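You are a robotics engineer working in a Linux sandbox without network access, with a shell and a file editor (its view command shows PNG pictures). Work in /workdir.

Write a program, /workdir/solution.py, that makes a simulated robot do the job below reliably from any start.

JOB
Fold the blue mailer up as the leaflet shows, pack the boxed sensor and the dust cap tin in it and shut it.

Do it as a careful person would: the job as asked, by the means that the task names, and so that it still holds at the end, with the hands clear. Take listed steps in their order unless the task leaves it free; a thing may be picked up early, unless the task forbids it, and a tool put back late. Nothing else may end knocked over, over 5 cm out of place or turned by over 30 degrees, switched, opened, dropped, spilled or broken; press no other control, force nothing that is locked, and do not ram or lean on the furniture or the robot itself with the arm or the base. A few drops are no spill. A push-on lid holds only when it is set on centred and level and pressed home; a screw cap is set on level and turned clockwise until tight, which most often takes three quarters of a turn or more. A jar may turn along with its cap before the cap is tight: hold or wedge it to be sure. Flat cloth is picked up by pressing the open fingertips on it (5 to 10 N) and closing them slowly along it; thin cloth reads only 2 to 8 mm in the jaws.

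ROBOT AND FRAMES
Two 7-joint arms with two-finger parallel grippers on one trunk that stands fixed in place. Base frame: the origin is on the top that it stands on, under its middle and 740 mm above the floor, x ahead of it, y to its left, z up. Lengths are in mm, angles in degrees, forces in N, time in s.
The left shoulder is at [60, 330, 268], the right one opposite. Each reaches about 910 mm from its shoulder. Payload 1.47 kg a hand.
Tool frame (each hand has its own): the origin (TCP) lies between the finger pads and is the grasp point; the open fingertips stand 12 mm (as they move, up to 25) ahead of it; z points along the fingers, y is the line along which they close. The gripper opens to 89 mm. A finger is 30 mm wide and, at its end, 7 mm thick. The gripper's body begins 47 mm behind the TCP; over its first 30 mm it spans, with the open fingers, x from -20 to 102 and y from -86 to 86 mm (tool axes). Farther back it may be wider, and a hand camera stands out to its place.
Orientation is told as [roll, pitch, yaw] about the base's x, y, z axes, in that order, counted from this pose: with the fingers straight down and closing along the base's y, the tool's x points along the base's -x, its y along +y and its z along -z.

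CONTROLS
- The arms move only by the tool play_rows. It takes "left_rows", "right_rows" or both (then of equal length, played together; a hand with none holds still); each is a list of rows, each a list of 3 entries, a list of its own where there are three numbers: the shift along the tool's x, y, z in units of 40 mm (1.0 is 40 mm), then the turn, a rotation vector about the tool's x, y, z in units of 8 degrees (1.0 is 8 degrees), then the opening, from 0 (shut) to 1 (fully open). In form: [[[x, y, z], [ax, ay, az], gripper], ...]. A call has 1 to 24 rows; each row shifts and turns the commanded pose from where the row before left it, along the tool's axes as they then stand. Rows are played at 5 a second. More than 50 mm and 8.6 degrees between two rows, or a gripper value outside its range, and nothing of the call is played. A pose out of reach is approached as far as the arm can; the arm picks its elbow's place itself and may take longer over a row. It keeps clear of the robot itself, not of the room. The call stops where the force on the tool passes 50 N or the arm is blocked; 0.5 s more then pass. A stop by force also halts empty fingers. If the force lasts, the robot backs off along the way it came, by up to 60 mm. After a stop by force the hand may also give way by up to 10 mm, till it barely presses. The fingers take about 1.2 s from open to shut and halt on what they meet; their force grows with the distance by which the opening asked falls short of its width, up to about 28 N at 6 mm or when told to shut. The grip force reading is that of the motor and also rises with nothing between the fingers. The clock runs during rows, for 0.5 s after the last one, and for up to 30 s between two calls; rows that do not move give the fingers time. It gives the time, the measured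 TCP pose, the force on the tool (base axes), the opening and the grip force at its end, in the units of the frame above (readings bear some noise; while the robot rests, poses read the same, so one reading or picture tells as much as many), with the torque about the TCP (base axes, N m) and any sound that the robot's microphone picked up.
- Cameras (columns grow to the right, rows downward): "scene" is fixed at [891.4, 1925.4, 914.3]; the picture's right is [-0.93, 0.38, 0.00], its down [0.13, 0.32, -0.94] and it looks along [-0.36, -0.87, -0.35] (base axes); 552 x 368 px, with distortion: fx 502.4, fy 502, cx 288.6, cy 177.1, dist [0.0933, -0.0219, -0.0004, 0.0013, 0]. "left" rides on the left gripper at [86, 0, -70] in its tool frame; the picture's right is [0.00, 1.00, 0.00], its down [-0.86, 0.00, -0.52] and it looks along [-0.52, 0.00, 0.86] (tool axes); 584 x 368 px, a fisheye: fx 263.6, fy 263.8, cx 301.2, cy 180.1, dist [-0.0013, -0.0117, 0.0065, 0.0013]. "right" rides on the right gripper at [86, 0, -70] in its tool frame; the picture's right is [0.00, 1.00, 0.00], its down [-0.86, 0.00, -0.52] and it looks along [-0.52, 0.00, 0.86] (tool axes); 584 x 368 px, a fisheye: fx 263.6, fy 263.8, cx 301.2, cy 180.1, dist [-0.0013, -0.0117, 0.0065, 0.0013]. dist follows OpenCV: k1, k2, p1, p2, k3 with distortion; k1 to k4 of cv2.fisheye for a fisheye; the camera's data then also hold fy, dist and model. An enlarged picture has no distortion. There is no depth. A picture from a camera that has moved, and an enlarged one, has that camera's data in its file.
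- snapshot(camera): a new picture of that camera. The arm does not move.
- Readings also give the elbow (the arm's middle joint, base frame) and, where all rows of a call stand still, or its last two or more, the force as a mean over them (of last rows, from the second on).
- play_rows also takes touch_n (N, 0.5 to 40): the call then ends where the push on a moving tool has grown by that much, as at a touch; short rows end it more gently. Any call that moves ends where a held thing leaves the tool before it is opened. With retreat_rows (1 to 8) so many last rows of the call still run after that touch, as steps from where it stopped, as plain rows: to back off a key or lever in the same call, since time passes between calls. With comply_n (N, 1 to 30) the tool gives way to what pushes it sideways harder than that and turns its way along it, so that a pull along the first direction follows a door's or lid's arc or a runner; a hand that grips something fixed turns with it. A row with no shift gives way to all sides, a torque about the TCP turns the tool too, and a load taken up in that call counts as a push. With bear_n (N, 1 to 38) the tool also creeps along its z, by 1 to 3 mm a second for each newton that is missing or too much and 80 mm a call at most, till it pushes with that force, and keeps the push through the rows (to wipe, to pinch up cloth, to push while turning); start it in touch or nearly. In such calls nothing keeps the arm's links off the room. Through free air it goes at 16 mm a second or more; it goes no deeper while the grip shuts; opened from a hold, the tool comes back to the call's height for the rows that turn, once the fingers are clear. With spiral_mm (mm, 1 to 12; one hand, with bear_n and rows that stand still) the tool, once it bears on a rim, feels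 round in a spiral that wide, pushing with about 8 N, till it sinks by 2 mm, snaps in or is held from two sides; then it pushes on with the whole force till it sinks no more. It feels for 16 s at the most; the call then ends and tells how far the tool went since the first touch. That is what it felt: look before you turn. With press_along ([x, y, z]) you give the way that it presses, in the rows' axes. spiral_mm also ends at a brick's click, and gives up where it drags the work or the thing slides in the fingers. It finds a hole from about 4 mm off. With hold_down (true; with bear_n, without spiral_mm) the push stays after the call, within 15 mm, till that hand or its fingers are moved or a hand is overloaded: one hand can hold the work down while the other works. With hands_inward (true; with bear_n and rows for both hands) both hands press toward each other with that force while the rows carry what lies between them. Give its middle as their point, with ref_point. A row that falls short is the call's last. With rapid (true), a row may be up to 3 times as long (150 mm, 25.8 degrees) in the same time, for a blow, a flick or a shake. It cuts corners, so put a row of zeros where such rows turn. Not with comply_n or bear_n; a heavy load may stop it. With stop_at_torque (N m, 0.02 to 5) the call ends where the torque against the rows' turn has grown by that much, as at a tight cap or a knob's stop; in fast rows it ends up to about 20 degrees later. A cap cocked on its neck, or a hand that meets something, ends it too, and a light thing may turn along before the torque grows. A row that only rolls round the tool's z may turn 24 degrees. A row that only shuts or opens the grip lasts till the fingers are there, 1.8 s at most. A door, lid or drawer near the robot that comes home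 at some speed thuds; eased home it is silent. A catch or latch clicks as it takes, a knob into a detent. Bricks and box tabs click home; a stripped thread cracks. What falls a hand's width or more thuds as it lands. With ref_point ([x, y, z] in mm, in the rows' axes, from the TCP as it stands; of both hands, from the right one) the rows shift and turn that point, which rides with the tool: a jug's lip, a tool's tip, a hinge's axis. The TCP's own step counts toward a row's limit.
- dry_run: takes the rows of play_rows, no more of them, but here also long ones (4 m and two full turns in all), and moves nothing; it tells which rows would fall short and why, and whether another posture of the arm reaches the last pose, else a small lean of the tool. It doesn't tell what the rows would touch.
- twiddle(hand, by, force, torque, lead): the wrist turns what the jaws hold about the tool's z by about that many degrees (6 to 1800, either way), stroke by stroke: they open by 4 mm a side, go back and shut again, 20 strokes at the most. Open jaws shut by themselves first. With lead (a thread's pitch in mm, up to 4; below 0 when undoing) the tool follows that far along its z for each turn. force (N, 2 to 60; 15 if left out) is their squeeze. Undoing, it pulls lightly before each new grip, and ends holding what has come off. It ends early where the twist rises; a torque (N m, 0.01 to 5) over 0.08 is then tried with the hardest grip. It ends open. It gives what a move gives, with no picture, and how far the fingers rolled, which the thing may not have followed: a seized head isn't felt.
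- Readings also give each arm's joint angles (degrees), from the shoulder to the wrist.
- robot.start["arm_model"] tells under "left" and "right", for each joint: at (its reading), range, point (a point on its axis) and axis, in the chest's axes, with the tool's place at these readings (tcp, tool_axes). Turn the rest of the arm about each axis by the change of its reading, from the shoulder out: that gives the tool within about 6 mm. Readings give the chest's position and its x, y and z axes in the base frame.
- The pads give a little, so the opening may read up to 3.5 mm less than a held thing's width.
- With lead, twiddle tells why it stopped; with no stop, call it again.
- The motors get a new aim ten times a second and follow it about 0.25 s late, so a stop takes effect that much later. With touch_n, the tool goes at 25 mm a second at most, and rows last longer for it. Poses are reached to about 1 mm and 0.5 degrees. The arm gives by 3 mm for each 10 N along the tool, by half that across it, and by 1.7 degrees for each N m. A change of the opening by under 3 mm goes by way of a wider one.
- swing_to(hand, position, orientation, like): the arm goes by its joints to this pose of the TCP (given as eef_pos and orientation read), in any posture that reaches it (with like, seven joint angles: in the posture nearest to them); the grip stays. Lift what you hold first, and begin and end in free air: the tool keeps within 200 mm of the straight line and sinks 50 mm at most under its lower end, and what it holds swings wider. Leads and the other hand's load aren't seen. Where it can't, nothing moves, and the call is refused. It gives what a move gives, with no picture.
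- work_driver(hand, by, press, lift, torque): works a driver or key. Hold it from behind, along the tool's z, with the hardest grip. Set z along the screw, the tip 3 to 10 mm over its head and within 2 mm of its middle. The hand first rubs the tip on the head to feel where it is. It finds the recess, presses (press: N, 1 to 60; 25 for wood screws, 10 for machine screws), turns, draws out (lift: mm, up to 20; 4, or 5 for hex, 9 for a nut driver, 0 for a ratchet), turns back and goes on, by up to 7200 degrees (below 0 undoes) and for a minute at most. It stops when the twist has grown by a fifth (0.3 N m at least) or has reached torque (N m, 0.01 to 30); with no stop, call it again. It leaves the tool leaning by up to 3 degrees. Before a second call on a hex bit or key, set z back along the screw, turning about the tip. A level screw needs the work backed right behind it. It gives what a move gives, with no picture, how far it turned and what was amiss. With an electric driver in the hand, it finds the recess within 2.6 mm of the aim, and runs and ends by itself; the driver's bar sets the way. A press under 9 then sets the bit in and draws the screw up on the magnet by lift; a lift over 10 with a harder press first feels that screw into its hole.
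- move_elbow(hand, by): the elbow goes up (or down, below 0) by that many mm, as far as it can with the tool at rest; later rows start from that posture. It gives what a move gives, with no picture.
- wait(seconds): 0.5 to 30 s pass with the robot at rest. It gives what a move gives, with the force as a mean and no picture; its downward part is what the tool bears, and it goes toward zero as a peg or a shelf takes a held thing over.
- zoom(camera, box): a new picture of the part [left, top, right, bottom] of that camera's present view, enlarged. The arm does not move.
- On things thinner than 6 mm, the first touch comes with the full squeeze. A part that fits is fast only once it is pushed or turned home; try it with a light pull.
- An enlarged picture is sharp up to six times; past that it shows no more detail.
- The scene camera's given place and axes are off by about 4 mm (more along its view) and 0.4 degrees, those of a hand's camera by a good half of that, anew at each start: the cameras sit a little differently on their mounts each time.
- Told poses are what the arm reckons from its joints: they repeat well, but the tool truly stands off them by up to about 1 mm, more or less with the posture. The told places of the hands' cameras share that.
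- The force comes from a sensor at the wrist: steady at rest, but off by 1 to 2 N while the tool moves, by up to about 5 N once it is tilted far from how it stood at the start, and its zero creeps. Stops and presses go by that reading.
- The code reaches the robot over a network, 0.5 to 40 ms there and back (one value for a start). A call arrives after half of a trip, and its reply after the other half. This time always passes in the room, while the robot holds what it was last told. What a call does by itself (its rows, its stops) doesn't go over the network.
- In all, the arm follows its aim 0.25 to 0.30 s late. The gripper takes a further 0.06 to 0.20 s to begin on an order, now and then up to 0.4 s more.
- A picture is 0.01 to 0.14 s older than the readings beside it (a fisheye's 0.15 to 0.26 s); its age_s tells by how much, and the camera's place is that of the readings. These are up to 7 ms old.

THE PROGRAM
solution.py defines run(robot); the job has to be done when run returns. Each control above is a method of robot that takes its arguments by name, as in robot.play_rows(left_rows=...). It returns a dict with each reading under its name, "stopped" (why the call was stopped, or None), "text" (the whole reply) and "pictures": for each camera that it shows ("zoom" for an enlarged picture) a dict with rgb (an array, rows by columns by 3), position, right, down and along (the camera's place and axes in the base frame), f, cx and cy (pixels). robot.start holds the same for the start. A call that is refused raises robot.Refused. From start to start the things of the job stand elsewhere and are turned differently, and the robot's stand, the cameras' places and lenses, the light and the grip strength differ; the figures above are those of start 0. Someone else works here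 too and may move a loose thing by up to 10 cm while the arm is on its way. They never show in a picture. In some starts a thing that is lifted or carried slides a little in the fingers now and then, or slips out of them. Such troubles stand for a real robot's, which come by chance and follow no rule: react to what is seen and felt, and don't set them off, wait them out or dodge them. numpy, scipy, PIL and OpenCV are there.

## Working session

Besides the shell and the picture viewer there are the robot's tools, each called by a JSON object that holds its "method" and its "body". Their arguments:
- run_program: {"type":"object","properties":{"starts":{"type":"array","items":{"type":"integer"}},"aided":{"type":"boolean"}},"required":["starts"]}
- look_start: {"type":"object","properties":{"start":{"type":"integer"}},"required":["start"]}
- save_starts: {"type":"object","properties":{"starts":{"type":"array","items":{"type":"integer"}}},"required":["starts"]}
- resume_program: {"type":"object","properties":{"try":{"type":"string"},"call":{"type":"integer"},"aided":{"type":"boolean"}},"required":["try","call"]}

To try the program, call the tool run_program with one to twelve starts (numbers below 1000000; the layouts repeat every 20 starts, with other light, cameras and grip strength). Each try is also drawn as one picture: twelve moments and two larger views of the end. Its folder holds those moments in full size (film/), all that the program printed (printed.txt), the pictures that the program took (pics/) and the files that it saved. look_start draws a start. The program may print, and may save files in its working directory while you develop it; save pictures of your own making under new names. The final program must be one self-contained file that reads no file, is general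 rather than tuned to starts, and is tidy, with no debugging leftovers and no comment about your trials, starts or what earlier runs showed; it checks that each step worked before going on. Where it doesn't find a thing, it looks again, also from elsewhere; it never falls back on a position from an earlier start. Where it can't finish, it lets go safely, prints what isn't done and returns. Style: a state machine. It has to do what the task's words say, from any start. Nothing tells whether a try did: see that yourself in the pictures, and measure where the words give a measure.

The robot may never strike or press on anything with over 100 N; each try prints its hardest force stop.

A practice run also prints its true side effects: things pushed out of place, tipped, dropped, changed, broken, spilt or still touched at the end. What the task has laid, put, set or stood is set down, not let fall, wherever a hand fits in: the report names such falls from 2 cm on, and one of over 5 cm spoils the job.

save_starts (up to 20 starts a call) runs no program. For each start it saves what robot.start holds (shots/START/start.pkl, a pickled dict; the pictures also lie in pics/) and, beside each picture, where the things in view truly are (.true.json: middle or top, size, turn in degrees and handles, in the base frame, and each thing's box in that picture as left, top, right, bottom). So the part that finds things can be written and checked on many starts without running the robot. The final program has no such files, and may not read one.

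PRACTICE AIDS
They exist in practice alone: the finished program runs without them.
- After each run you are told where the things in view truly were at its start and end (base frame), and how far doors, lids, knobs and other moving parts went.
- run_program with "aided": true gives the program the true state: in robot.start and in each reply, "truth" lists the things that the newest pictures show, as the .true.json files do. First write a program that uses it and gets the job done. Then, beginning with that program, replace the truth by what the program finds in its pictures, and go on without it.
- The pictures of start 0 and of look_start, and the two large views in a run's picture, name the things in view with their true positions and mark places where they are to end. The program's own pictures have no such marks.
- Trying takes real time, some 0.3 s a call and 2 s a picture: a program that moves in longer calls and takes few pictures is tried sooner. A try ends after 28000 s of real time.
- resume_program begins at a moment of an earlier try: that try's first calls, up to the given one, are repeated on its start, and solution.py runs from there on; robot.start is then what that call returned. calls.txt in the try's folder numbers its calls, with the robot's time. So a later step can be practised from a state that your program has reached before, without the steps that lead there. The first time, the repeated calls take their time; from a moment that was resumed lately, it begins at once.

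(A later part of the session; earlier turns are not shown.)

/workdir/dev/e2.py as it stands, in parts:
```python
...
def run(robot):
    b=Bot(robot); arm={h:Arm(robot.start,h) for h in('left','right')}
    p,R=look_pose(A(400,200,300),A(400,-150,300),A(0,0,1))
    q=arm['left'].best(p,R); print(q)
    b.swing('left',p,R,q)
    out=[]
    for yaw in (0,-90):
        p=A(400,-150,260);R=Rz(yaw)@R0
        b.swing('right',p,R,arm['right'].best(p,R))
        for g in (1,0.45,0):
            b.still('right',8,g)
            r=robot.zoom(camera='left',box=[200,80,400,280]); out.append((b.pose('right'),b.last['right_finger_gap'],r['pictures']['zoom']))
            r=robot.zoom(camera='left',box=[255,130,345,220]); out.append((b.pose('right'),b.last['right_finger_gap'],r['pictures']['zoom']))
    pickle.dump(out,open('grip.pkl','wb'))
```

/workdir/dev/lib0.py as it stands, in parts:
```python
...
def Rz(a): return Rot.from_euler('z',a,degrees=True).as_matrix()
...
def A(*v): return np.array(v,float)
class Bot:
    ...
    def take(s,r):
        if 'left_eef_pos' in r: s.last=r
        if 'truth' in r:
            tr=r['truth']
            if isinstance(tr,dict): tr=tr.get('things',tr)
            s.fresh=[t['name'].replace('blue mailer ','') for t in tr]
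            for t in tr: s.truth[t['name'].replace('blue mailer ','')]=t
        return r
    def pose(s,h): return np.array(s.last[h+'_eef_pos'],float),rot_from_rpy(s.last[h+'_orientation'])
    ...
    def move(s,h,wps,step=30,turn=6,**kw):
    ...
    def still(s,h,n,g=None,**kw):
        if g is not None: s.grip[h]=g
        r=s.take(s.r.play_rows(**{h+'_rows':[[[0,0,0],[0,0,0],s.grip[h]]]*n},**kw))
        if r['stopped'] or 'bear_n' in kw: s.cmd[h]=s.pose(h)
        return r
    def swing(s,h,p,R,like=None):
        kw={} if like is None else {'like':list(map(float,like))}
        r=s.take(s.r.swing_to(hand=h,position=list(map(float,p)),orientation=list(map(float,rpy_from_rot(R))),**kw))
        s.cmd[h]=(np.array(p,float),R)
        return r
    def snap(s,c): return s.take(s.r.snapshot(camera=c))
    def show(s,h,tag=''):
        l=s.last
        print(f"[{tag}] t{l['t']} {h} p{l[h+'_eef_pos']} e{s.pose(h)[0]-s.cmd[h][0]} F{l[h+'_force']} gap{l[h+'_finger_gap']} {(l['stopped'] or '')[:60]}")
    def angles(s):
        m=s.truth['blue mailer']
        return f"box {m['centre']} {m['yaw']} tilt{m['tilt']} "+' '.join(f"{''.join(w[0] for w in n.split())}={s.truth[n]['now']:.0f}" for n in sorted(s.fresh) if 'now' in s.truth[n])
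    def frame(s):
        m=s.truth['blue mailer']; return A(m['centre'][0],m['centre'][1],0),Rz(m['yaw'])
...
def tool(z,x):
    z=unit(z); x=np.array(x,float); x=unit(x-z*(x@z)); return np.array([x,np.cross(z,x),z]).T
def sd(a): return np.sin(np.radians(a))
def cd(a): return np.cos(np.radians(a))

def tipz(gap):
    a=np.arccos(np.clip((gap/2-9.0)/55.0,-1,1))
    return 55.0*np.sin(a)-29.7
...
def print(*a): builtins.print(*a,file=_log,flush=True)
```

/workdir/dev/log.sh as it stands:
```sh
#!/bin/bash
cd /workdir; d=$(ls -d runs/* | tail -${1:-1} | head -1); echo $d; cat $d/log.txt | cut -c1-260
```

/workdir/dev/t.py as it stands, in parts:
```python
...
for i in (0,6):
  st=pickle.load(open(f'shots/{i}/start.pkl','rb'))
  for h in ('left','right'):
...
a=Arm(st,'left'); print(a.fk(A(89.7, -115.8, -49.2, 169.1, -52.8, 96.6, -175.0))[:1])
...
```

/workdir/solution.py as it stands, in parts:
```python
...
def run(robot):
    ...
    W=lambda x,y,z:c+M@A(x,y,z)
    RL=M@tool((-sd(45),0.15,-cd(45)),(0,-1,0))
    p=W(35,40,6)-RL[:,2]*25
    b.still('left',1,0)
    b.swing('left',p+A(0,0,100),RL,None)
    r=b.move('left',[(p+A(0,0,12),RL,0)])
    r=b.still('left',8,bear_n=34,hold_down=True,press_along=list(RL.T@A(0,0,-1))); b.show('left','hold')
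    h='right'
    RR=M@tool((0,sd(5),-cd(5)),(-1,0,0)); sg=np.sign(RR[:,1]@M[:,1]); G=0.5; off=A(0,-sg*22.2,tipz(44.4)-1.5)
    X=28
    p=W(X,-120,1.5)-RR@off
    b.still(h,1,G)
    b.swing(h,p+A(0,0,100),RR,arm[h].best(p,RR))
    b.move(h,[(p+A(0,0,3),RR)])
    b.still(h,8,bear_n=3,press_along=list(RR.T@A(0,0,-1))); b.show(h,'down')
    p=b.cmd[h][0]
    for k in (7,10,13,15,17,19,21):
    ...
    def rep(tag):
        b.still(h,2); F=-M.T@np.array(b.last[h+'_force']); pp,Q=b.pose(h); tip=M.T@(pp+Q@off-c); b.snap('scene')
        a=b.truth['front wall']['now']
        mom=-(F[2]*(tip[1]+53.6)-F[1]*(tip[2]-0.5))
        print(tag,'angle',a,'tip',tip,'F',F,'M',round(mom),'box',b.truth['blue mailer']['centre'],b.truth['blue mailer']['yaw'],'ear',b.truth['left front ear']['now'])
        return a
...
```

```bash
/workdir/dev/log.sh
```

```text
runs/012_start6
[hold] t9.0 left p[174.3, 182.9, 23.4] e[0. 0. 0.] F[0.2, 2.9, 33.8] gap0.0 
[down] t20.2 right p[310.8, 157.8, 24.8] e[0. 0. 0.] F[0.2, 0.3, 2.6] gap44.9 
[7] t21.0 right p[305.7, 157.9, 24.8] e[1.9 0.1 0.5] F[2.1, -0.5, 3.7] gap45.2 
[10] t21.7 right p[304.4, 157.9, 24.7] e[3.6 0.1 0.4] F[5.3, 0.5, 2.1] gap45.9 
[13] t22.5 right p[303.9, 157.5, 24.6] e[ 6.1 -0.3  0.3] F[8.6, 1.9, 0.5] gap46.5 
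[15] t23.2 right p[303.3, 156.6, 25.3] e[ 7.5 -1.2  1. ] F[10.0, 1.2, 0.0] gap46.9 
[17] t24.0 right p[302.9, 156.3, 25.1] e[ 9.1 -1.5  0.8] F[11.9, 0.5, 0.2] gap47.2 
[19] t24.7 right p[302.3, 156.1, 25.2] e[10.5 -1.7  0.9] F[13.2, -0.1, 0.3] gap47.2 
5 angle 5.7 tip [  25.3 -111.1    7. ] F [ 0.4 12.4  0. ] M 81 box [209.0, 130.0, 2.0] 89.0 ear -0.0
10 angle 10.8 tip [  25.  -109.7   11.9] F [ 0.7 12.2  0.5] M 167 box [209.0, 129.0, 2.0] 89.0 ear -0.0
13 angle 13.1 tip [  25.  -109.3   14.5] F [ 1.1 11.8  0.3] M 182 box [209.0, 129.0, 2.0] 89.0 ear -0.0
16 angle 16.2 tip [  24.8 -108.4   17.6] F [ 0.6 12.4  0.3] M 229 box [209.0, 129.0, 2.0] 89.0 ear -0.0
19 angle 19.0 tip [  24.7 -107.3   20.6] F [ 1.5 11.3  0.1] M 232 box [209.0, 129.0, 2.0] 89.0 ear -0.0
22 angle 21.4 tip [  24.8 -106.4   22.8] F [ 1.8 11.1 -0.3] M 231 box [209.0, 129.0, 2.0] 89.0 ear -0.0
25 angle 24.7 tip [  24.9 -105.    26. ] F [ 1.8 10.5 -0.7] M 232 box [208.0, 129.0, 2.0] 89.0 ear -0.0
30 angle 29.7 tip [  25.  -102.6   31. ] F [ 1.8 10.2 -1.4] M 243 box [208.0, 129.0, 2.0] 89.0 ear -0.0
35 angle 34.1 tip [ 25.3 -99.8  34.7] F [ 1.5  9.8 -2.2] M 233 box [208.0, 129.0, 2.0] 89.0 ear -0.0
40 angle 38.8 tip [ 25.3 -96.9  38.8] F [ 1.6  9.  -2.4] M 240 box [208.0, 129.0, 2.0] 89.0 ear -0.0
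45 angle 42.9 tip [ 25.2 -94.   42.3] F [ 2.5  8.3 -3. ] M 226 box [208.0, 129.0, 2.0] 89.0 ear -0.0
free angle 18.1 tip [  28.1 -121.3   55.7] F [ 0.2  0.  -0.1] M -7 box [208.0, 129.0, 2.0] 89.0 ear -0.0
free 20s angle 18.1 tip [  28.1 -121.3   55.7] F [ 0.1 -0.2  0.1] M -4 box [208.0, 129.0, 2.0] 89.0 ear -0.0
low angle 18.0 tip [  27.3 -139.9    6.4] F [ 0.6 -0.2 -0.6] M -53 box [208.0, 129.0, 2.0] 89.0 ear -0.0
30 angle 37.7 tip [  27.2 -100.9   26.9] F [ 1.4 10.1 -5.6] M 2 box [208.0, 129.0, 2.0] 89.0 ear -0.0
45 angle 49.6 tip [ 26.9 -92.1  35.5] F [ 0.6  7.7 -4.5] M 96 box [208.0, 129.0, 2.0] 89.0 ear -0.0
60 angle 61.4 tip [ 27.5 -82.   42.7] F [ 2.3  6.9 -5.9] M 124 box [208.0, 129.0, 2.0] 89.0 ear -0.0
  free angle 22.3 tip [  27.6 -130.2    6.4] F [ 0.8 -0.3 -0.6] M -48 box [208.0, 129.0, 2.0] 89.0 ear -0.0
75 angle 79.4 tip [ 27.2 -68.1  43. ] F [-0.3  5.4  3.9] M 286 box [208.0, 129.0, 2.0] 89.0 ear -0.0
90 angle 87.7 tip [ 25.2 -58.6  43.7] F [3.2 7.2 2.9] M 325 box [207.0, 128.0, 2.0] 88.0 ear -0.0
  free angle 75.5 tip [  27.2 -129.1    6.1] F [ 0.6 -0.3 -0.5] M -39 box [207.0, 128.0, 2.0] 88.0 ear -0.0
105 angle 99.2 tip [ 27.6 -47.1  44.1] F [-0.   6.5  0.7] M 279 box [206.0, 128.0, 2.0] 88.0 ear -0.0
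  free angle 80.8 tip [  27.3 -129.6    6.7] F [ 0.6 -0.3 -0.7] M -55 box [206.0, 128.0, 2.0] 88.0 ear -0.0
120 angle 115.2 tip [ 28.  -34.4  40.8] F [-1.   4.6 -1.9] M 222 box [206.0, 128.0, 2.0] 88.0 ear -0.0
  free angle 81.7 tip [  27.4 -129.6    6.2] F [ 0.8 -0.2 -0.3] M -24 box [206.0, 128.0, 2.0] 88.0 ear -0.0
135 angle 131.7 tip [ 28.7 -23.5  33.3] F [-0.7  2.  -2.9] M 153 box [206.0, 128.0, 2.0] 88.0 ear -0.0
  free angle 131.2 tip [  27.5 -129.4    6.7] F [ 0.5  0.  -0.8] M -61 box [206.0, 128.0, 2.0] 88.0 ear -0.0
free 30s angle 131.0 tip [  27.6 -129.8    6.4] F [ 0.7 -0.3 -0.6] M -47 box [207.0, 128.0, 2.0] 88.0 ear -0.0
```

```bash
cd /workdir; python3 -c "
from PIL import Image
import glob
fs=sorted(glob.glob('runs/012_start6/pics/*scene.png')); print(len(fs))
sel=[fs[i] for i in (11,12,17,18,20,21)]
W=Image.new('RGB',(3*520,2*440))
for i,f in enumerate(sel): W.paste(Image.open(f).crop((200,40,460,260)).resize((520,440),Image.LANCZOS),((i%3)*520,(i//3)*440))
W.save('pics/v.png')"
```

```text
29
```

View /workdir/pics/v.png

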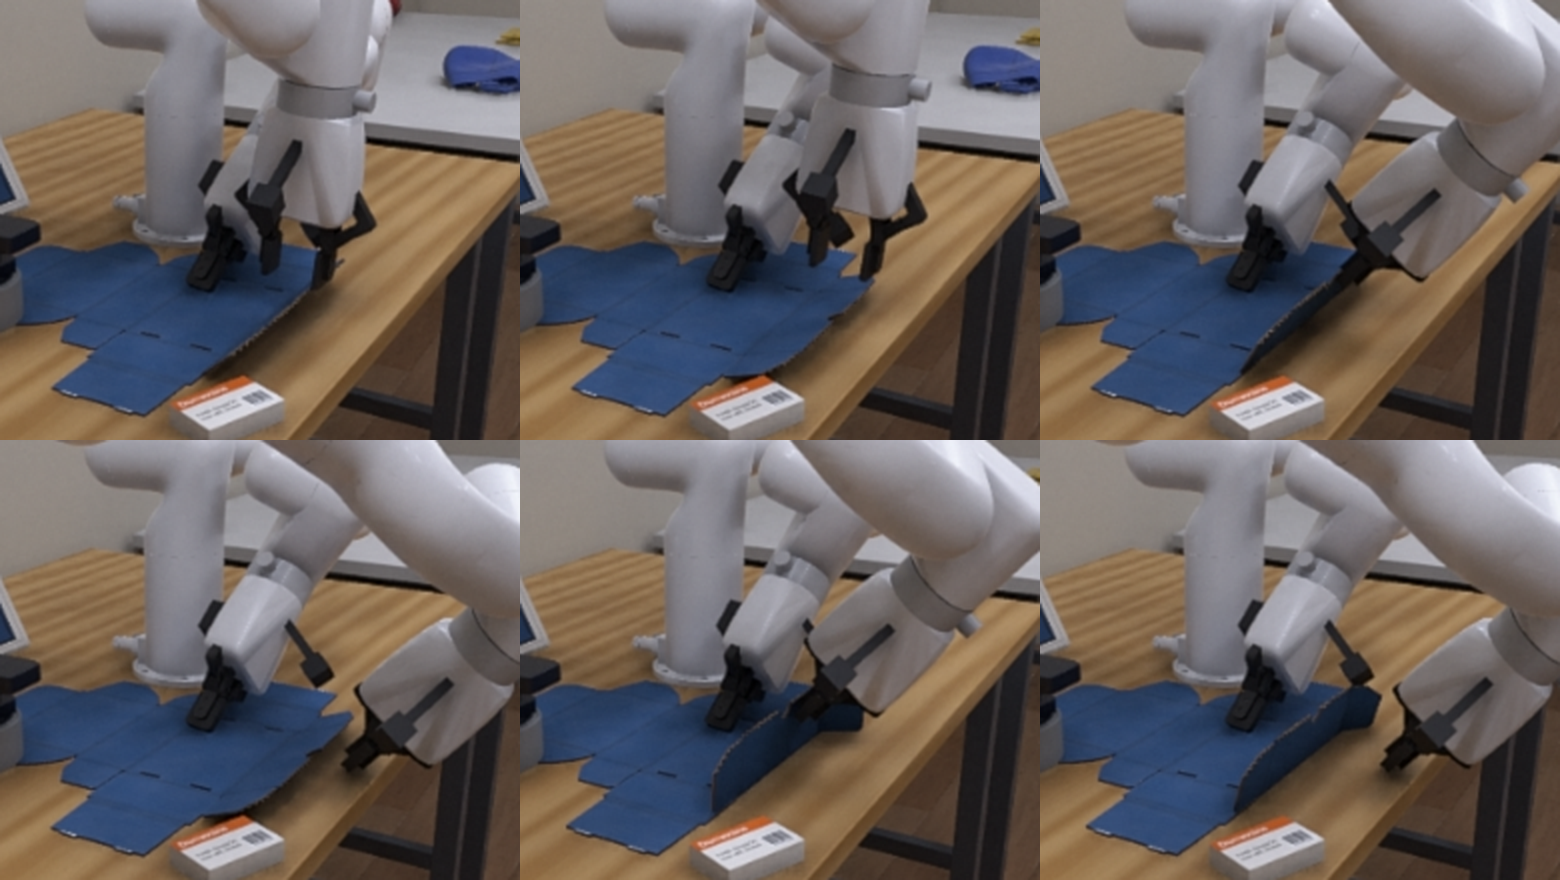

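```bash
cd /workdir; cat > dev/cam.py <<'EOF'
import numpy as np, cv2
def project(c,P):
    d=P-c['position']; x=d@c['right']; y=d@c['down']; z=d@c['along']
    fy=c.get('fy',c['f']); k=c.get('dist')
    if c.get('model')=='fisheye':
        r=np.hypot(x,y)+1e-9; t=np.arctan2(r,z); t2=t*t
        s=t*(1+t2*(k[0]+t2*(k[1]+t2*(k[2]+t2*k[3]))))/r
        u,v=x*s,y*s; ok=t<1.08
    else:
        ok=z>1; z=np.where(ok,z,1); u,v=x/z,y/z
        if k is not None and len(k)==5:
            r2=u*u+v*v; ok&=r2<1.2; s=1+r2*(k[0]+r2*(k[1]+r2*k[4]))
            u,v=u*s+2*k[2]*u*v+k[3]*(r2+2*u*u),v*s+k[2]*(r2+2*v*v)+2*k[3]*u*v
    u=c['f']*u+c['cx']; v=fy*v+c['cy']; h,w=c['rgb'].shape[:2]
    return u,v,ok&(u>=0)&(v>=0)&(u<=w-1)&(v<=h-1)
def sample(c,P):
    u,v,ok=project(c,P)
    return cv2.remap(c['rgb'],u.astype('f'),v.astype('f'),cv2.INTER_LINEAR),ok
EOF
cat > dev/ortho_all.py <<'EOF'
import sys,pickle; sys.path.insert(0,'dev')
from cam import *
S=3.4
xs=np.arange(750,-250,-S); ys=np.arange(700,-700,-S)
Y,X=np.meshgrid(ys,xs); P=np.dstack([X,Y,0*X])
tiles=[]
for i in range(20):
    st=pickle.load(open(f'shots/{i}/start.pkl','rb')); im=np.zeros(P.shape,'u1')
    for n in ('scene','left','right'):
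        c=st['pictures'][n]; a,ok=sample(c,P)
        if n!='scene': ok&=project(c,P)[1]<215
        im[ok]=a[ok]
    for x in range(-200,800,100):
        r=int((750-x)/S); im[r,::3]=(255,255,255) if x in(0,400) else (0,0,0)
    for y in range(-600,700,200):
        r=int((700-y)/S); im[::3,r]=(255,255,255) if y==0 else (0,0,0)
    cv2.putText(im,str(i),(5,22),0,0.8,(0,255,0),2); tiles.append(im)
cv2.imwrite('pics/v.png',np.vstack([np.hstack(tiles[r*4:r*4+4]) for r in range(5)])[...,::-1])
EOF
python3 dev/ortho_all.py
```

```text
(no output)
```

View /workdir/pics/v.png

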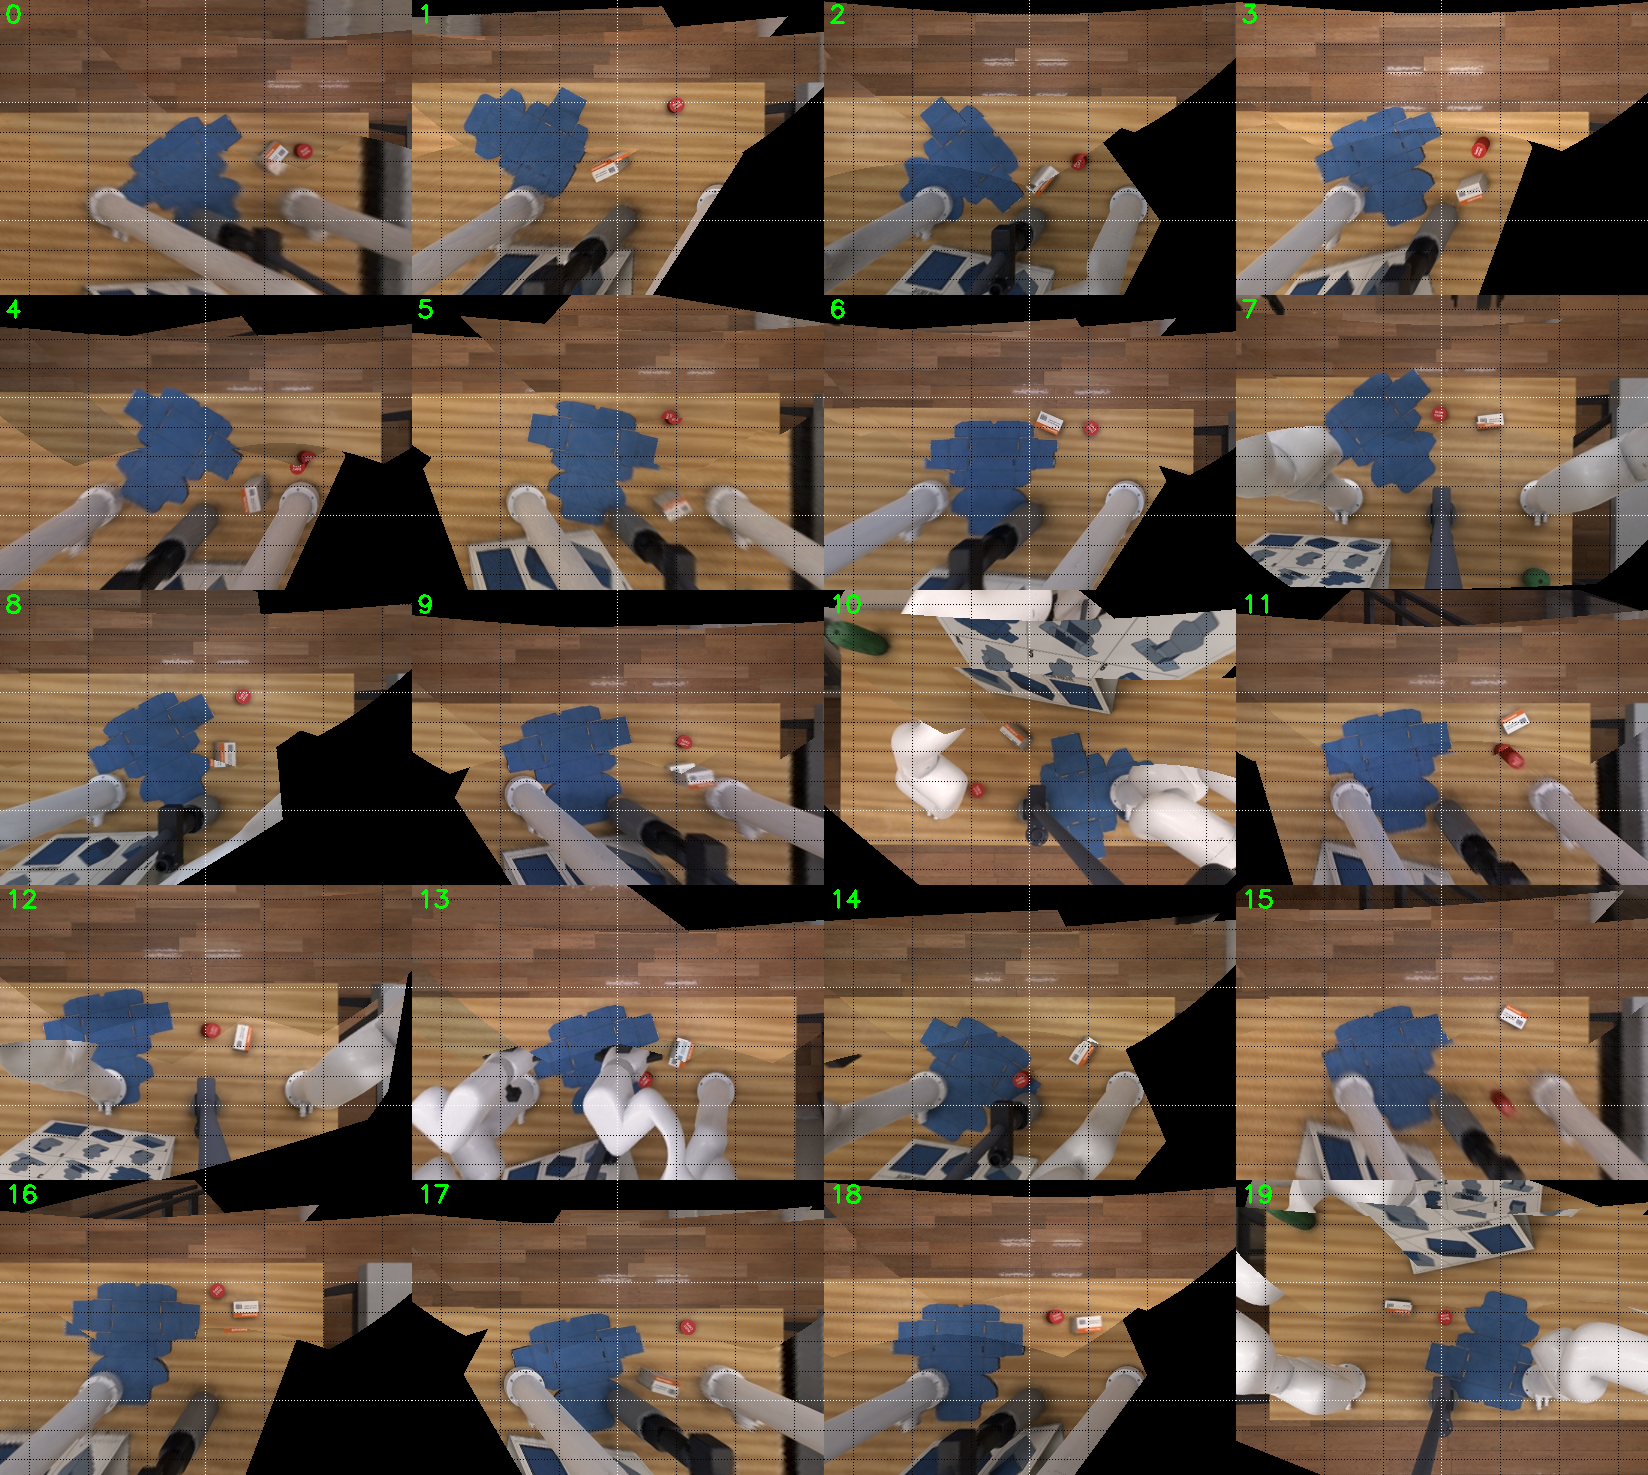

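```bash
cd /workdir; cat > dev/kin0.py <<'EOF'
def skew(v): return np.array([[0,-v[2],v[1]],[v[2],0,-v[0]],[-v[1],v[0],0]])
def seg_dist(P,a,b):
    d=b-a; t=np.clip(((P-a)*d).sum(-1)/((d*d).sum(-1)+1e-9),0,1)
    return np.linalg.norm(P-a-t[...,None]*d,axis=-1)
class Arm:
    def __init__(s,start,h):
        m=start['arm_model'][h]; C=np.array(start['chest axes']).T; o=np.array(start['chest position'])
        s.at=np.array(m['at']); s.lim=np.array(m['range'])
        s.pt=np.array(m['point'])@C.T+o; ax=np.array(m['axis'])@C.T; s.ax=ax/np.linalg.norm(ax,axis=1)[:,None]
        s.tcp=C@np.array(m['tcp'])+o; s.R=C@Rot.from_matrix(np.array(m['tool_axes']).T).as_matrix()
        s.K=np.array([skew(a) for a in s.ax]); s.K2=s.K@s.K
    def fk(s,q):
        q=np.atleast_2d(q); n=len(q); d=np.radians(q-s.at)[:,:,None,None]
        E=np.eye(3)+np.sin(d)*s.K+(1-np.cos(d))*s.K2
        R=np.tile(np.eye(3),(n,1,1)); t=np.zeros((n,3)); P=np.empty((n,7,3)); X=np.empty((n,7,3))
        for i in range(7):
            P[:,i]=R@s.pt[i]+t; X[:,i]=R@s.ax[i]
            R=R@E[:,i]; t=P[:,i]-R@s.pt[i]
        return R@s.tcp+t,R@s.R,P,X
    def ik(s,p,R,q,iters=50,pull=0.0):
        q=np.array(np.atleast_2d(q),float); mid=s.lim.mean(1); half=(s.lim[:,1]-s.lim[:,0])/2
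        for k in range(iters):
            t,Q,P,X=s.fk(q)
            e=np.hstack([(p-t)/300,Rot.from_matrix(R@Q.transpose(0,2,1)).as_rotvec()])
            err=np.linalg.norm(e,axis=1)
            if err.max()<2e-4 and not pull: break
            Jt=np.concatenate([np.cross(X,t[:,None]-P)/300,X],2); J=Jt.transpose(0,2,1)
            Ji=Jt@np.linalg.inv(J@Jt+(1e-4+0.03*np.minimum(err,1))[:,None,None]*np.eye(6))
            dq=(Ji@e[...,None])[...,0]
            if pull and k<iters-6: dq-=pull*((np.eye(7)-Ji@J)@(((q-mid)/half)**5)[...,None])[...,0]
            dq=np.degrees(dq); dq*=np.minimum(1,30/(abs(dq).max(1)+1e-9))[:,None]
            q=np.clip(q+dq,s.lim[:,0],s.lim[:,1])
        return q,err
    def margin(s,q): return np.minimum((q-s.lim[:,0]).min(-1),(s.lim[:,1]-q).min(-1))
    def clear(s,q):
        t,R,P,X=s.fk(q); sh=P[:,0]; foot=sh*A(1,1,0)
        pts=np.stack([P[:,4],P[:,6],t-R[:,:,2]*247,t-R[:,:,2]*100,(P[:,3]+2*P[:,4])/3],1)
        d=np.minimum(seg_dist(pts,foot[:,None],sh[:,None]+A(0,0,20))-105,seg_dist(pts[:,:4],sh[:,None],P[:,2][:,None])-105)
        d=np.minimum(d.min(1),np.minimum(P[:,3,2]-80,np.minimum(P[:,4,2],pts[:,2,2])-55))
        return d
    def all(s,p,R,n=96,seed=0):
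        rng=np.random.default_rng(seed)
        lo=A(-120,-90,-120,60,-170,-80,-170); hi=A(170,90,120,170,170,150,170)
        q,e=s.ik(p,R,lo+(hi-lo)*rng.random((n,7)),pull=0.2)
        q=q[e<2e-3]
        if not len(q): return q,np.zeros(0)
        sc=np.minimum(np.minimum(s.margin(q),35),s.clear(q)/1.5)-0.03*abs(q[:,2])-0.02*abs(q[:,4])
        o=np.argsort(-sc); return q[o],sc[o]
    def best(s,p,R):
        q,sc=s.all(p,R); return q[0] if len(q) else None
EOF
cat dev/lib0.py dev/kin0.py | grep -v '^def print' > dev/t.py; cat >> dev/t.py <<'EOF'
import pickle
st=pickle.load(open('shots/0/start.pkl','rb')); a=Arm(st,'left'); t0=time.time()
for tip in (A(230,0,30),A(230,80,30),A(230,-80,30),A(300,0,30)):
  print('tip',tip,' lean azimuth (0 = body toward +x, 90 = toward +y); best score over camera roll')
  print('   ',*[f'{az:4d}' for az in range(-180,180,30)])
  for tilt in (20,35,50,65,80):
    row=[]
    for az in range(-180,180,30):
        z=-A(sd(tilt)*cd(az),sd(tilt)*sd(az),cd(tilt)); R=tool(z,(0,0,1)); sc=[]
        for roll in (0,90,-90):
            q,s=a.all(tip-25*z,R@Rz(roll),n=32); sc.append(s[0] if len(s) else -99)
        row.append(max(sc))
    print(tilt,' ',*[f'{v:4.0f}' for v in row])
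print(time.time()-t0)
EOF
python3 dev/t.py
```

```text
tip [230.   0.  30.]  lean azimuth (0 = body toward +x, 90 = toward +y); best score over camera roll
    -180 -150 -120  -90  -60  -30    0   30   60   90  120  150Traceback (most recent call last):
  File "/workdir/dev/t.py", line 143, in <module>
    q,s=a.all(tip-25*z,R@Rz(roll),n=32); sc.append(s[0] if len(s) else -99)
        ~~~~~^^^^^^^^^^^^^^^^^^^^^^^^^^
  File "/workdir/dev/t.py", line 129, in all
    sc=np.minimum(np.minimum(s.margin(q),35),s.clear(q)/1.5)-0.03*abs(q[:,2])-0.02*abs(q[:,4])
                                             ~~~~~~~^^^
  File "/workdir/dev/t.py", line 120, in clear
    d=np.minimum(seg_dist(pts,foot[:,None],sh[:,None]+A(0,0,20))-105,seg_dist(pts[:,:4],sh[:,None],P[:,2][:,None])-105)
ValueError: operands could not be broadcast together with shapes (19,5) (19,4) 
```

```bash
cd /workdir; python3 - <<'EOF'
s=open('dev/kin0.py').read()
s=s.replace("d=np.minimum(seg_dist(pts,foot[:,None],sh[:,None]+A(0,0,20))-105,seg_dist(pts[:,:4],sh[:,None],P[:,2][:,None])-105)","d=np.hstack([seg_dist(pts,foot[:,None],sh[:,None]+A(0,0,20))-105,seg_dist(pts[:,:4],sh[:,None],P[:,2][:,None])-105])")
open('dev/kin0.py','w').write(s)
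t=open('dev/t.py').read(); t=t[t.index('import pickle'):]
open('dev/ws.py','w').write(t)
EOF
cat dev/lib0.py dev/kin0.py dev/ws.py | grep -v '^def print' > dev/t.py; python3 dev/t.py
```

```text
tip [230.   0.  30.]  lean azimuth (0 = body toward +x, 90 = toward +y); best score over camera roll
    -180 -150 -120  -90  -60  -30    0   30   60   90  120  150
20     32   34   35   35   35   35   34   34   32   32   31   31
35     33   34   34   35   35   34   34   34   33   25   20   24
50     33   34   34   35   35   35   34   34   33   18    7   22
65     33   34   34   35   35   35   34   33   30   20    5   19
80     13   14   14   14   15   14   14   13   13   12   -3   13
tip [230.  80.  30.]  lean azimuth (0 = body toward +x, 90 = toward +y); best score over camera roll
    -180 -150 -120  -90  -60  -30    0   30   60   90  120  150
20     32   31   31   35   35   34   31   31   32   25   23   21
35     28   32   34   35   35   35   34   32   33   16    9   11
50     29   33   34   35   35   35   34   33   32   15  -10    9
65     21   34   34   35   35   35   34   33   26   17  -34    7
80     13   14   14   14   15   14   14   14   13   13  -44   11
tip [230. -80.  30.]  lean azimuth (0 = body toward +x, 90 = toward +y); best score over camera roll
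    -180 -150 -120  -90  -60  -30    0   30   60   90  120  150
20     34   34   35   35   35   35   34   34   34   33   32   34
35     34   34   34   35   35   35   34   34   33   32   31   33
50     34   34   34   35   35   35   34   34   33   28   19   34
65     33   34   34   35  -99   34   34   33   33   26   14   30
80     13   14   14  -99  -99  -99   14   13   13   13   11   13
tip [300.   0.  30.]  lean azimuth (0 = body toward +x, 90 = toward +y); best score over camera roll
    -180 -150 -120  -90  -60  -30    0   30   60   90  120  150
20     32   34   35   35   35   35   34   34   34   32   31   31
35     33   34   34   35   35   35   34   34   34   31   26   29
50     33   34   34   35   35   35   34   34   33   29   14   21
65     33   34   34   35   35   35   34   33   33   30   11   19
80     13   14   14   14  -99  -99   14   14   13   13   11   12
9.586785554885864
```

```bash
cd /workdir; cat > dev/e8.py <<'EOF'
def run(robot):
    b=Bot(robot); arm={h:Arm(robot.start,h) for h in('left','right')}
    c,M=b.frame()
    W=lambda x,y,z:c+M@A(x,y,z)
    down=lambda R:list(R.T@A(0,0,-1))
    h='left'; R=M@tool((0,0,-1),(0,-1,0)); p=W(0,0,15.3)
    b.swing(h,p+A(0,0,100),R,arm[h].best(p,R)); b.move(h,[(p+A(0,0,5),R)])
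    b.still(h,6,bear_n=12); b.show(h,'press'); p=b.cmd[h][0]
    b.move(h,[(A(240,50,p[2]),Rz(90)@tool((0,0,-1),(0,-1,0)))],step=12,turn=3,bear_n=12); b.show(h,'dragged'); b.snap('scene'); print(b.angles())
    b.move(h,[(b.cmd[h][0]+A(0,0,100),None,0)])
    c,M=b.frame()
    RL=M@tool((-sd(35),0,-cd(35)),(0,1,0))
    p=W(35,40,6)-RL[:,2]*25
    b.swing('left',p+A(0,0,100),RL,arm['left'].best(p,RL))
    r=b.move('left',[(p+A(0,0,12),RL,0)])
    r=b.still('left',8,bear_n=34,hold_down=True,press_along=down(RL)); b.show('left','hold')
    h='right'
    RR=M@tool((0,sd(5),-cd(5)),(-1,0,0)); sg=np.sign(RR[:,1]@M[:,1]); off=A(0,-sg*44.4,tipz(88.8)-1.5)
    X=-45
    p=W(X,-120,1.5)-RR@off
    b.swing(h,p+A(0,0,100),RR,arm[h].best(p,RR))
    b.move(h,[(p+A(0,0,3),RR)])
    b.still(h,8,bear_n=3,press_along=down(RR)); b.show(h,'down')
    p=b.cmd[h][0]
    for k in (7,10,13,15,17,19,21):
        b.move(h,[(p+M@A(0,k,-0.3),RR)]); b.show(h,k)
        if abs(b.last[h+'_force'][0])>8: break
    p=b.cmd[h][0]; e=(M.T@(p-b.pose(h)[0]))[1]; p=p-M@A(0,e,0)
    def rep(tag):
        b.still(h,2); F=-M.T@np.array(b.last[h+'_force']); pp,Q=b.pose(h); tip=M.T@(pp+Q@off-c); b.snap('scene')
        a=b.truth['front wall']['now']
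        mom=-(F[2]*(tip[1]+53.6)-F[1]*(tip[2]-1.5))
        print(tag,'angle',a,'tip',tip,'F',F,'M',round(mom),'box',b.truth['blue mailer']['centre'],b.truth['blue mailer']['yaw'],'ear',b.truth['right front ear']['now'])
        return a
    for a in (10,20,30,40):
        qs=[(p+M@A(0,60*(1-cd(k))+e*cd(k),60*sd(k)+2*min(1,k/8)-0.4*e*sd(k)),RR) for k in (a-5,a)]
        b.move(h,qs,step=8)
        if rep(a)<2: return
    b.move(h,[(qs[-1][0]+M@A(0,-35,15),RR)],step=8)
    if rep('free')<8: return
    def P(y,z,t=55):
        RR=M@tool((0,sd(t),-cd(t)),(-1,0,0))
        return (W(X,y,z)-RR@off,RR,1)
    b.move(h,[P(-140,70)]); b.move(h,[P(-135,8),P(-104,8)]); rep('low')
    arc=lambda k,r=48:P(-53.6-r*cd(k)-1.5*sd(k),max(8,1.5+r*sd(k)-1.5*cd(k)),55)
    for a,w in ((30,0),(45,0),(60,0),(75,0),(90,0),(90,0),(90,25),(105,0),(120,0),(135,0),(145,0)):
        b.move(h,[arc(k) for k in np.arange(10,a,10).tolist()+[a]],step=15)
        if w: robot.wait(seconds=w)
        rep(a)
        if a>=90:
            b.move(h,[arc(a-20)],step=10); rep('  back 20')
        b.move(h,[arc(k) for k in np.arange(a-20,9,-10).tolist()],step=15); rep('  free')
    robot.wait(seconds=30); rep('free 30s')
EOF
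cat dev/lib0.py dev/kin0.py dev/e8.py > solution.py
```

```text
(no output)
```

{"method": "run_program", "body": {"starts": [9], "aided": true}}

```text
start 9: the program ran to its end; ended at 37 s after 21 calls; force stops 0; side effects: mailer is still touched; mailer back is still touched; picture: runs/013_start9/film.png
truly, at the start (base frame, mm): blue mailer middle [229.0, 176.0, 2.0], turned 104.0 degrees; boxed sensor middle [134.0, -203.0, 10.0], turned 99.0 degrees; blue mailer inside top [225.0, 175.0, 3.0], turned 104.0 degrees; dust cap tin middle [237.0, -219.0, 9.0], turned 64.0 degrees; blue mailer front wall middle [310.0, 196.0, 2.0], turned to 0.0 degrees (shut 90.0, open 0.0); blue mailer left front ear middle [335.0, 90.0, 2.0], turned to -0.0 degrees (shut 90.0, open 0.0); blue mailer right front ear middle [284.0, 301.0, 2.0], turned to -0.0 degrees (shut 90.0, open 0.0); blue mailer left outer wall middle [257.0, 60.0, 2.0], turned to -0.0 degrees (shut 90.0, open 0.0); blue mailer left inner wall middle [272.0, -5.0, 2.0], turned to 0.0 degrees (shut 90.0, open 0.0); blue mailer left wall top middle [265.0, 27.0, 2.0], turned to 0.0 degrees (shut 90.0, open 0.0); blue mailer right outer wall middle [201.0, 292.0, 2.0], turned to -0.0 degrees (shut 90.0, open 0.0); blue mailer back wall middle [147.0, 156.0, 2.0], turned to -0.0 degrees (shut 90.0, open 0.0); blue mailer right wall top middle [193.0, 325.0, 2.0], turned to 0.0 degrees (shut 90.0, open 0.0); blue mailer left back ear middle [174.0, 51.0, 2.0], turned to 0.0 degrees (shut 90.0, open 0.0); blue mailer right back ear middle [123.0, 262.0, 2.0], turned to 0.0 degrees (shut 90.0, open 0.0); blue mailer right inner wall middle [185.0, 357.0, 2.0], turned to 0.0 degrees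 (shut 90.0, open 0.0)
truly, at the end (base frame, mm): blue mailer middle [237.0, 107.0, 2.0], turned 95.0 degrees; boxed sensor middle [134.0, -203.0, 10.0], turned 99.0 degrees; blue mailer inside top [233.0, 106.0, 3.0], turned 95.0 degrees; dust cap tin middle [237.0, -219.0, 9.0], turned 64.0 degrees; blue mailer front wall middle [321.0, 114.0, 2.0], turned to -0.0 degrees (shut 90.0, open 0.0); blue mailer back wall middle [154.0, 99.0, 2.0], turned to 0.1 degrees (shut 90.0, open 0.0); blue mailer left front ear middle [329.0, 6.0, 2.0], turned to 0.1 degrees (shut 90.0, open 0.0); blue mailer right back ear middle [146.0, 207.0, 2.0], turned to 0.3 degrees (shut 90.0, open 0.0); blue mailer right outer wall middle [227.0, 225.0, 2.0], turned to 0.1 degrees (shut 90.0, open 0.0); blue mailer left outer wall middle [248.0, -12.0, 2.0], turned to 0.5 degrees (shut 90.0, open 0.0); blue mailer right wall top middle [224.0, 259.0, 2.0], turned to -0.0 degrees (shut 90.0, open 0.0); blue mailer left wall top middle [251.0, -46.0, 2.0], turned to 0.1 degrees (shut 90.0, open 0.0); blue mailer right front ear middle [310.0, 222.0, 2.0], turned to 0.2 degrees (shut 90.0, open 0.0); blue mailer right lid wing middle [63.0, 191.0, 2.0], turned to 0.2 degrees (shut 90.0, open 0.0); blue mailer lid middle [72.0, 92.0, 2.0], turned to -0.1 degrees (shut 90.0, open 0.0); blue mailer right inner wall middle [221.0, 292.0, 2.0], turned to -0.0 degrees (shut 90.0, open 0.0)
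truly, parts that move: blue mailer front wall turns from 90 (shut) to 0 (open) degrees: 0 at the start, 0 to 9 on the way, -0 at the end; blue mailer left front ear turns from 90 (shut) to 0 (open) degrees: -0 at the start, -0 to 0.1 on the way, 0.1 at the end; blue mailer right front ear turns from 90 (shut) to 0 (open) degrees: -0 at the start, -0 to 0.2 on the way, 0.2 at the end; blue mailer left outer wall turns from 90 (shut) to 0 (open) degrees: -0 at the start, -0 to 0.5 on the way, 0.5 at the end; blue mailer left inner wall turns from 90 (shut) to 0 (open) degrees: 0 at the start, 0 to 0.1 on the way, 0.1 at the end; blue mailer left wall top turns from 90 (shut) to 0 (open) degrees: 0 at the start, 0 to 0.1 on the way, 0.1 at the end; blue mailer right outer wall turns from 90 (shut) to 0 (open) degrees: -0 at the start, -0 to 0.2 on the way, 0.1 at the end; blue mailer back wall turns from 90 (shut) to 0 (open) degrees: -0 at the start, -0 to 0.2 on the way, 0.1 at the end
```

```bash
/workdir/dev/log.sh
```

```text
runs/013_start9
[press] t7.2 left p[229.2, 175.7, 14.9] e[0. 0. 0.] F[-1.7, 1.0, 12.7] gap89.2 
[dragged] t9.9 left p[239.3, 52.6, 14.4] e[0. 0. 0.] F[-0.6, 5.5, 13.2] gap89.6 
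box [240.0, 108.0, 2.0] 96.0 tilt0 bw=0 fw=0 lbe=0 lfe=0 liw=0 llw=0 low=0 lwt=0 l=-0 rbe=0 rfe=0 row=0
[hold] t21.1 left p[195.4, 153.1, 23.6] e[0. 0. 0.] F[3.0, 0.7, 33.8] gap0.0 
[down] t30.8 right p[322.1, 71.4, 15.7] e[0. 0. 0.] F[0.0, -0.6, 2.8] gap89.2 
[7] t31.6 right p[315.4, 70.7, 16.1] e[0.3 0.  0.7] F[1.0, -1.5, 4.5] gap88.8 
[10] t32.4 right p[314.9, 70.5, 16.1] e[2.7 0.1 0.7] F[5.2, 1.0, 1.9] gap88.8 
[13] t33.1 right p[313.1, 69.3, 16.0] e[ 3.9 -0.7  0.6] F[8.4, -0.5, 1.5] gap89.2 
10 angle 9.0 tip [ -47.8 -110.1   11. ] F [2.1 6.7 0.8] M 109 box [238.0, 107.0, 2.0] 95.0 ear 0.2
20 angle -0.0 tip [ -45.5 -103.5   20.5] F [0.  0.1 0.3] M 17 box [237.0, 107.0, 2.0] 95.0 ear 0.2
```

```bash
cd /workdir; python3 - <<'EOF'
s=open('dev/e8.py').read()
a=s.index("    h='left'; R=M@"); b=s.index("    c,M=b.frame()\n    RL=")
s=s[:a]+'''    h='left'; first=True; sgn=-1
    for name,tilt,g,F,step in (('v4',0,1,4,8),('v25',0,1,25,8),('v12 slow',0,1,12,2),('t20',20,1,12,8),('t45',45,1,12,8),('t60',60,1,12,8),('closed',0,0,12,8),('closed45',45,0,12,8)):
        c,M=b.frame()
        R=M@tool((0,sd(tilt),-cd(tilt)),(0,-1,0))@Rz(180)
        if tilt==0 and first: pass
        p=W(0,0,3)-R@A(-15*(tilt>0),0,tipz(88.8*g))
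        if first: b.swing(h,p+A(0,0,100),R,arm[h].best(p,R)); first=False
        b.move(h,[(p+A(0,0,40),R,g)]); b.still(h,3); b.move(h,[(p+A(0,0,4),R)])
        b.still(h,6,bear_n=F,press_along=down(R)); p=b.cmd[h][0]
        b.move(h,[(p+A(0,40*sgn,0),R)],step=step,bear_n=F,press_along=down(R)); b.show(h,name); b.snap('scene'); print('    moved',b.frame()[0]-c,b.truth['blue mailer']['yaw'])
        b.move(h,[(b.cmd[h][0]+A(0,0,30),None)]); sgn=-sgn
    b.move(h,[(b.cmd[h][0]+A(0,0,100),None,0)])
'''+s[b:]
s=s.replace("X=-45","X=20").replace("p=W(35,40,6)","p=W(30,33,6)").replace("[0])>8","[0])>13").replace("RL=M@tool((-sd(35),0,-cd(35)),(0,1,0))","RL=M@tool((-sd(35),-0.15,-cd(35)),(0,1,0))").replace("(7,10,13,15,17,19,21)","(7,10,13,15,17,19,21,23)")
s=s.replace("X=20","X=28").replace("sg*44.4,tipz(88.8)","sg*22.2,tipz(44.4)").replace("    b.swing(h,p+A(0,0,100),RR","    b.still(h,1,0.5); b.swing(h,p+A(0,0,100),RR").replace("W(X,y,z)-RR@off,RR,1)","W(-20,y,z)-RR@off,RR,0.5)").replace("t=55","t=50").replace(",55)",",50)")
open('dev/e8.py','w').write(s)
EOF
cat dev/lib0.py dev/kin0.py dev/e8.py > solution.py
```

```text
(no output)
```

{"method": "run_program", "body": {"starts": [5], "aided": true}}

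```text
start 5: the program ran to its end; ended at 258 s after 183 calls; force stops 1, the hardest at 50 N; side effects: mailer is still touched; mailer front is still touched; picture: runs/014_start5/film.png
truly, at the start (base frame, mm): blue mailer middle [261.0, 89.0, 2.0], turned 79.0 degrees; boxed sensor middle [69.0, -140.0, 10.0], turned -63.0 degrees; blue mailer inside top [258.0, 90.0, 3.0], turned 79.0 degrees; dust cap tin middle [336.0, -177.0, 9.0], turned 170.0 degrees; blue mailer right front ear middle [364.0, 179.0, 2.0], turned to -0.0 degrees (shut 90.0, open 0.0); blue mailer front wall middle [343.0, 72.0, 2.0], turned to 0.0 degrees (shut 90.0, open 0.0); blue mailer right outer wall middle [285.0, 206.0, 2.0], turned to -0.0 degrees (shut 90.0, open 0.0); blue mailer right wall top middle [292.0, 239.0, 2.0], turned to 0.0 degrees (shut 90.0, open 0.0); blue mailer left front ear middle [321.0, -34.0, 2.0], turned to -0.0 degrees (shut 90.0, open 0.0); blue mailer right inner wall middle [298.0, 271.0, 2.0], turned to 0.0 degrees (shut 90.0, open 0.0); blue mailer left inner wall middle [225.0, -94.0, 2.0], turned to 0.0 degrees (shut 90.0, open 0.0); blue mailer right back ear middle [202.0, 212.0, 2.0], turned to 0.0 degrees (shut 90.0, open 0.0); blue mailer back wall middle [179.0, 106.0, 2.0], turned to -0.0 degrees (shut 90.0, open 0.0); blue mailer left wall top middle [231.0, -61.0, 2.0], turned to 0.0 degrees (shut 90.0, open 0.0); blue mailer left outer wall middle [238.0, -28.0, 2.0], turned to -0.0 degrees (shut 90.0, open 0.0); blue mailer left back ear middle [159.0, -1.0, 2.0], turned to 0.0 degrees (shut 90.0, open 0.0)
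truly, at the end (base frame, mm): blue mailer middle [262.0, 79.0, 2.0], turned 78.0 degrees; boxed sensor middle [69.0, -140.0, 10.0], turned -63.0 degrees; blue mailer inside top [259.0, 80.0, 3.0], turned 78.0 degrees; dust cap tin middle [336.0, -177.0, 9.0], turned 170.0 degrees; blue mailer front wall middle [330.0, 64.0, 27.0], turned to 58.7 degrees (shut 90.0, open 0.0); blue mailer back wall middle [180.0, 97.0, 2.0], turned to 0.1 degrees (shut 90.0, open 0.0); blue mailer right back ear middle [205.0, 202.0, 2.0], turned to 0.6 degrees (shut 90.0, open 0.0); blue mailer right outer wall middle [288.0, 195.0, 2.0], turned to 0.1 degrees (shut 90.0, open 0.0); blue mailer left front ear middle [307.0, -42.0, 26.0], turned to -1.1 degrees (shut 90.0, open 0.0); blue mailer right wall top middle [295.0, 228.0, 2.0], turned to -0.0 degrees (shut 90.0, open 0.0); blue mailer right front ear middle [353.0, 170.0, 26.0], turned to -1.1 degrees (shut 90.0, open 0.0); blue mailer lid middle [100.0, 114.0, 2.0], turned to -0.1 degrees (shut 90.0, open 0.0); blue mailer right lid wing middle [121.0, 211.0, 2.0], turned to 0.4 degrees (shut 90.0, open 0.0); blue mailer right inner wall middle [302.0, 261.0, 2.0], turned to -0.0 degrees (shut 90.0, open 0.0); blue mailer left back ear middle [159.0, -10.0, 2.0], turned to 0.6 degrees (shut 90.0, open 0.0); blue mailer left outer wall middle [237.0, -38.0, 2.0], turned to 0.1 degrees (shut 90.0, open 0.0)
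truly, parts that move: blue mailer right front ear turns from 90 (shut) to 0 (open) degrees: -0 at the start, -4.5 to 0.6 on the way, -1.1 at the end; blue mailer front wall turns from 90 (shut) to 0 (open) degrees: 0 at the start, 0 to 137 on the way, 58.7 at the end; blue mailer right outer wall turns from 90 (shut) to 0 (open) degrees: -0 at the start, -0 to 0.8 on the way, 0.1 at the end; blue mailer right wall top turns from 90 (shut) to 0 (open) degrees: 0 at the start, -0.1 to 0 on the way, -0 at the end; blue mailer left front ear turns from 90 (shut) to 0 (open) degrees: -0 at the start, -4.5 to 0.5 on the way, -1.1 at the end; blue mailer right inner wall turns from 90 (shut) to 0 (open) degrees: 0 at the start, 0 to 0 on the way, -0 at the end; blue mailer left inner wall turns from 90 (shut) to 0 (open) degrees: 0 at the start, 0 to 0 on the way, -0 at the end; blue mailer right back ear turns from 90 (shut) to 0 (open) degrees: 0 at the start, 0 to 0.7 on the way, 0.6 at the end
```

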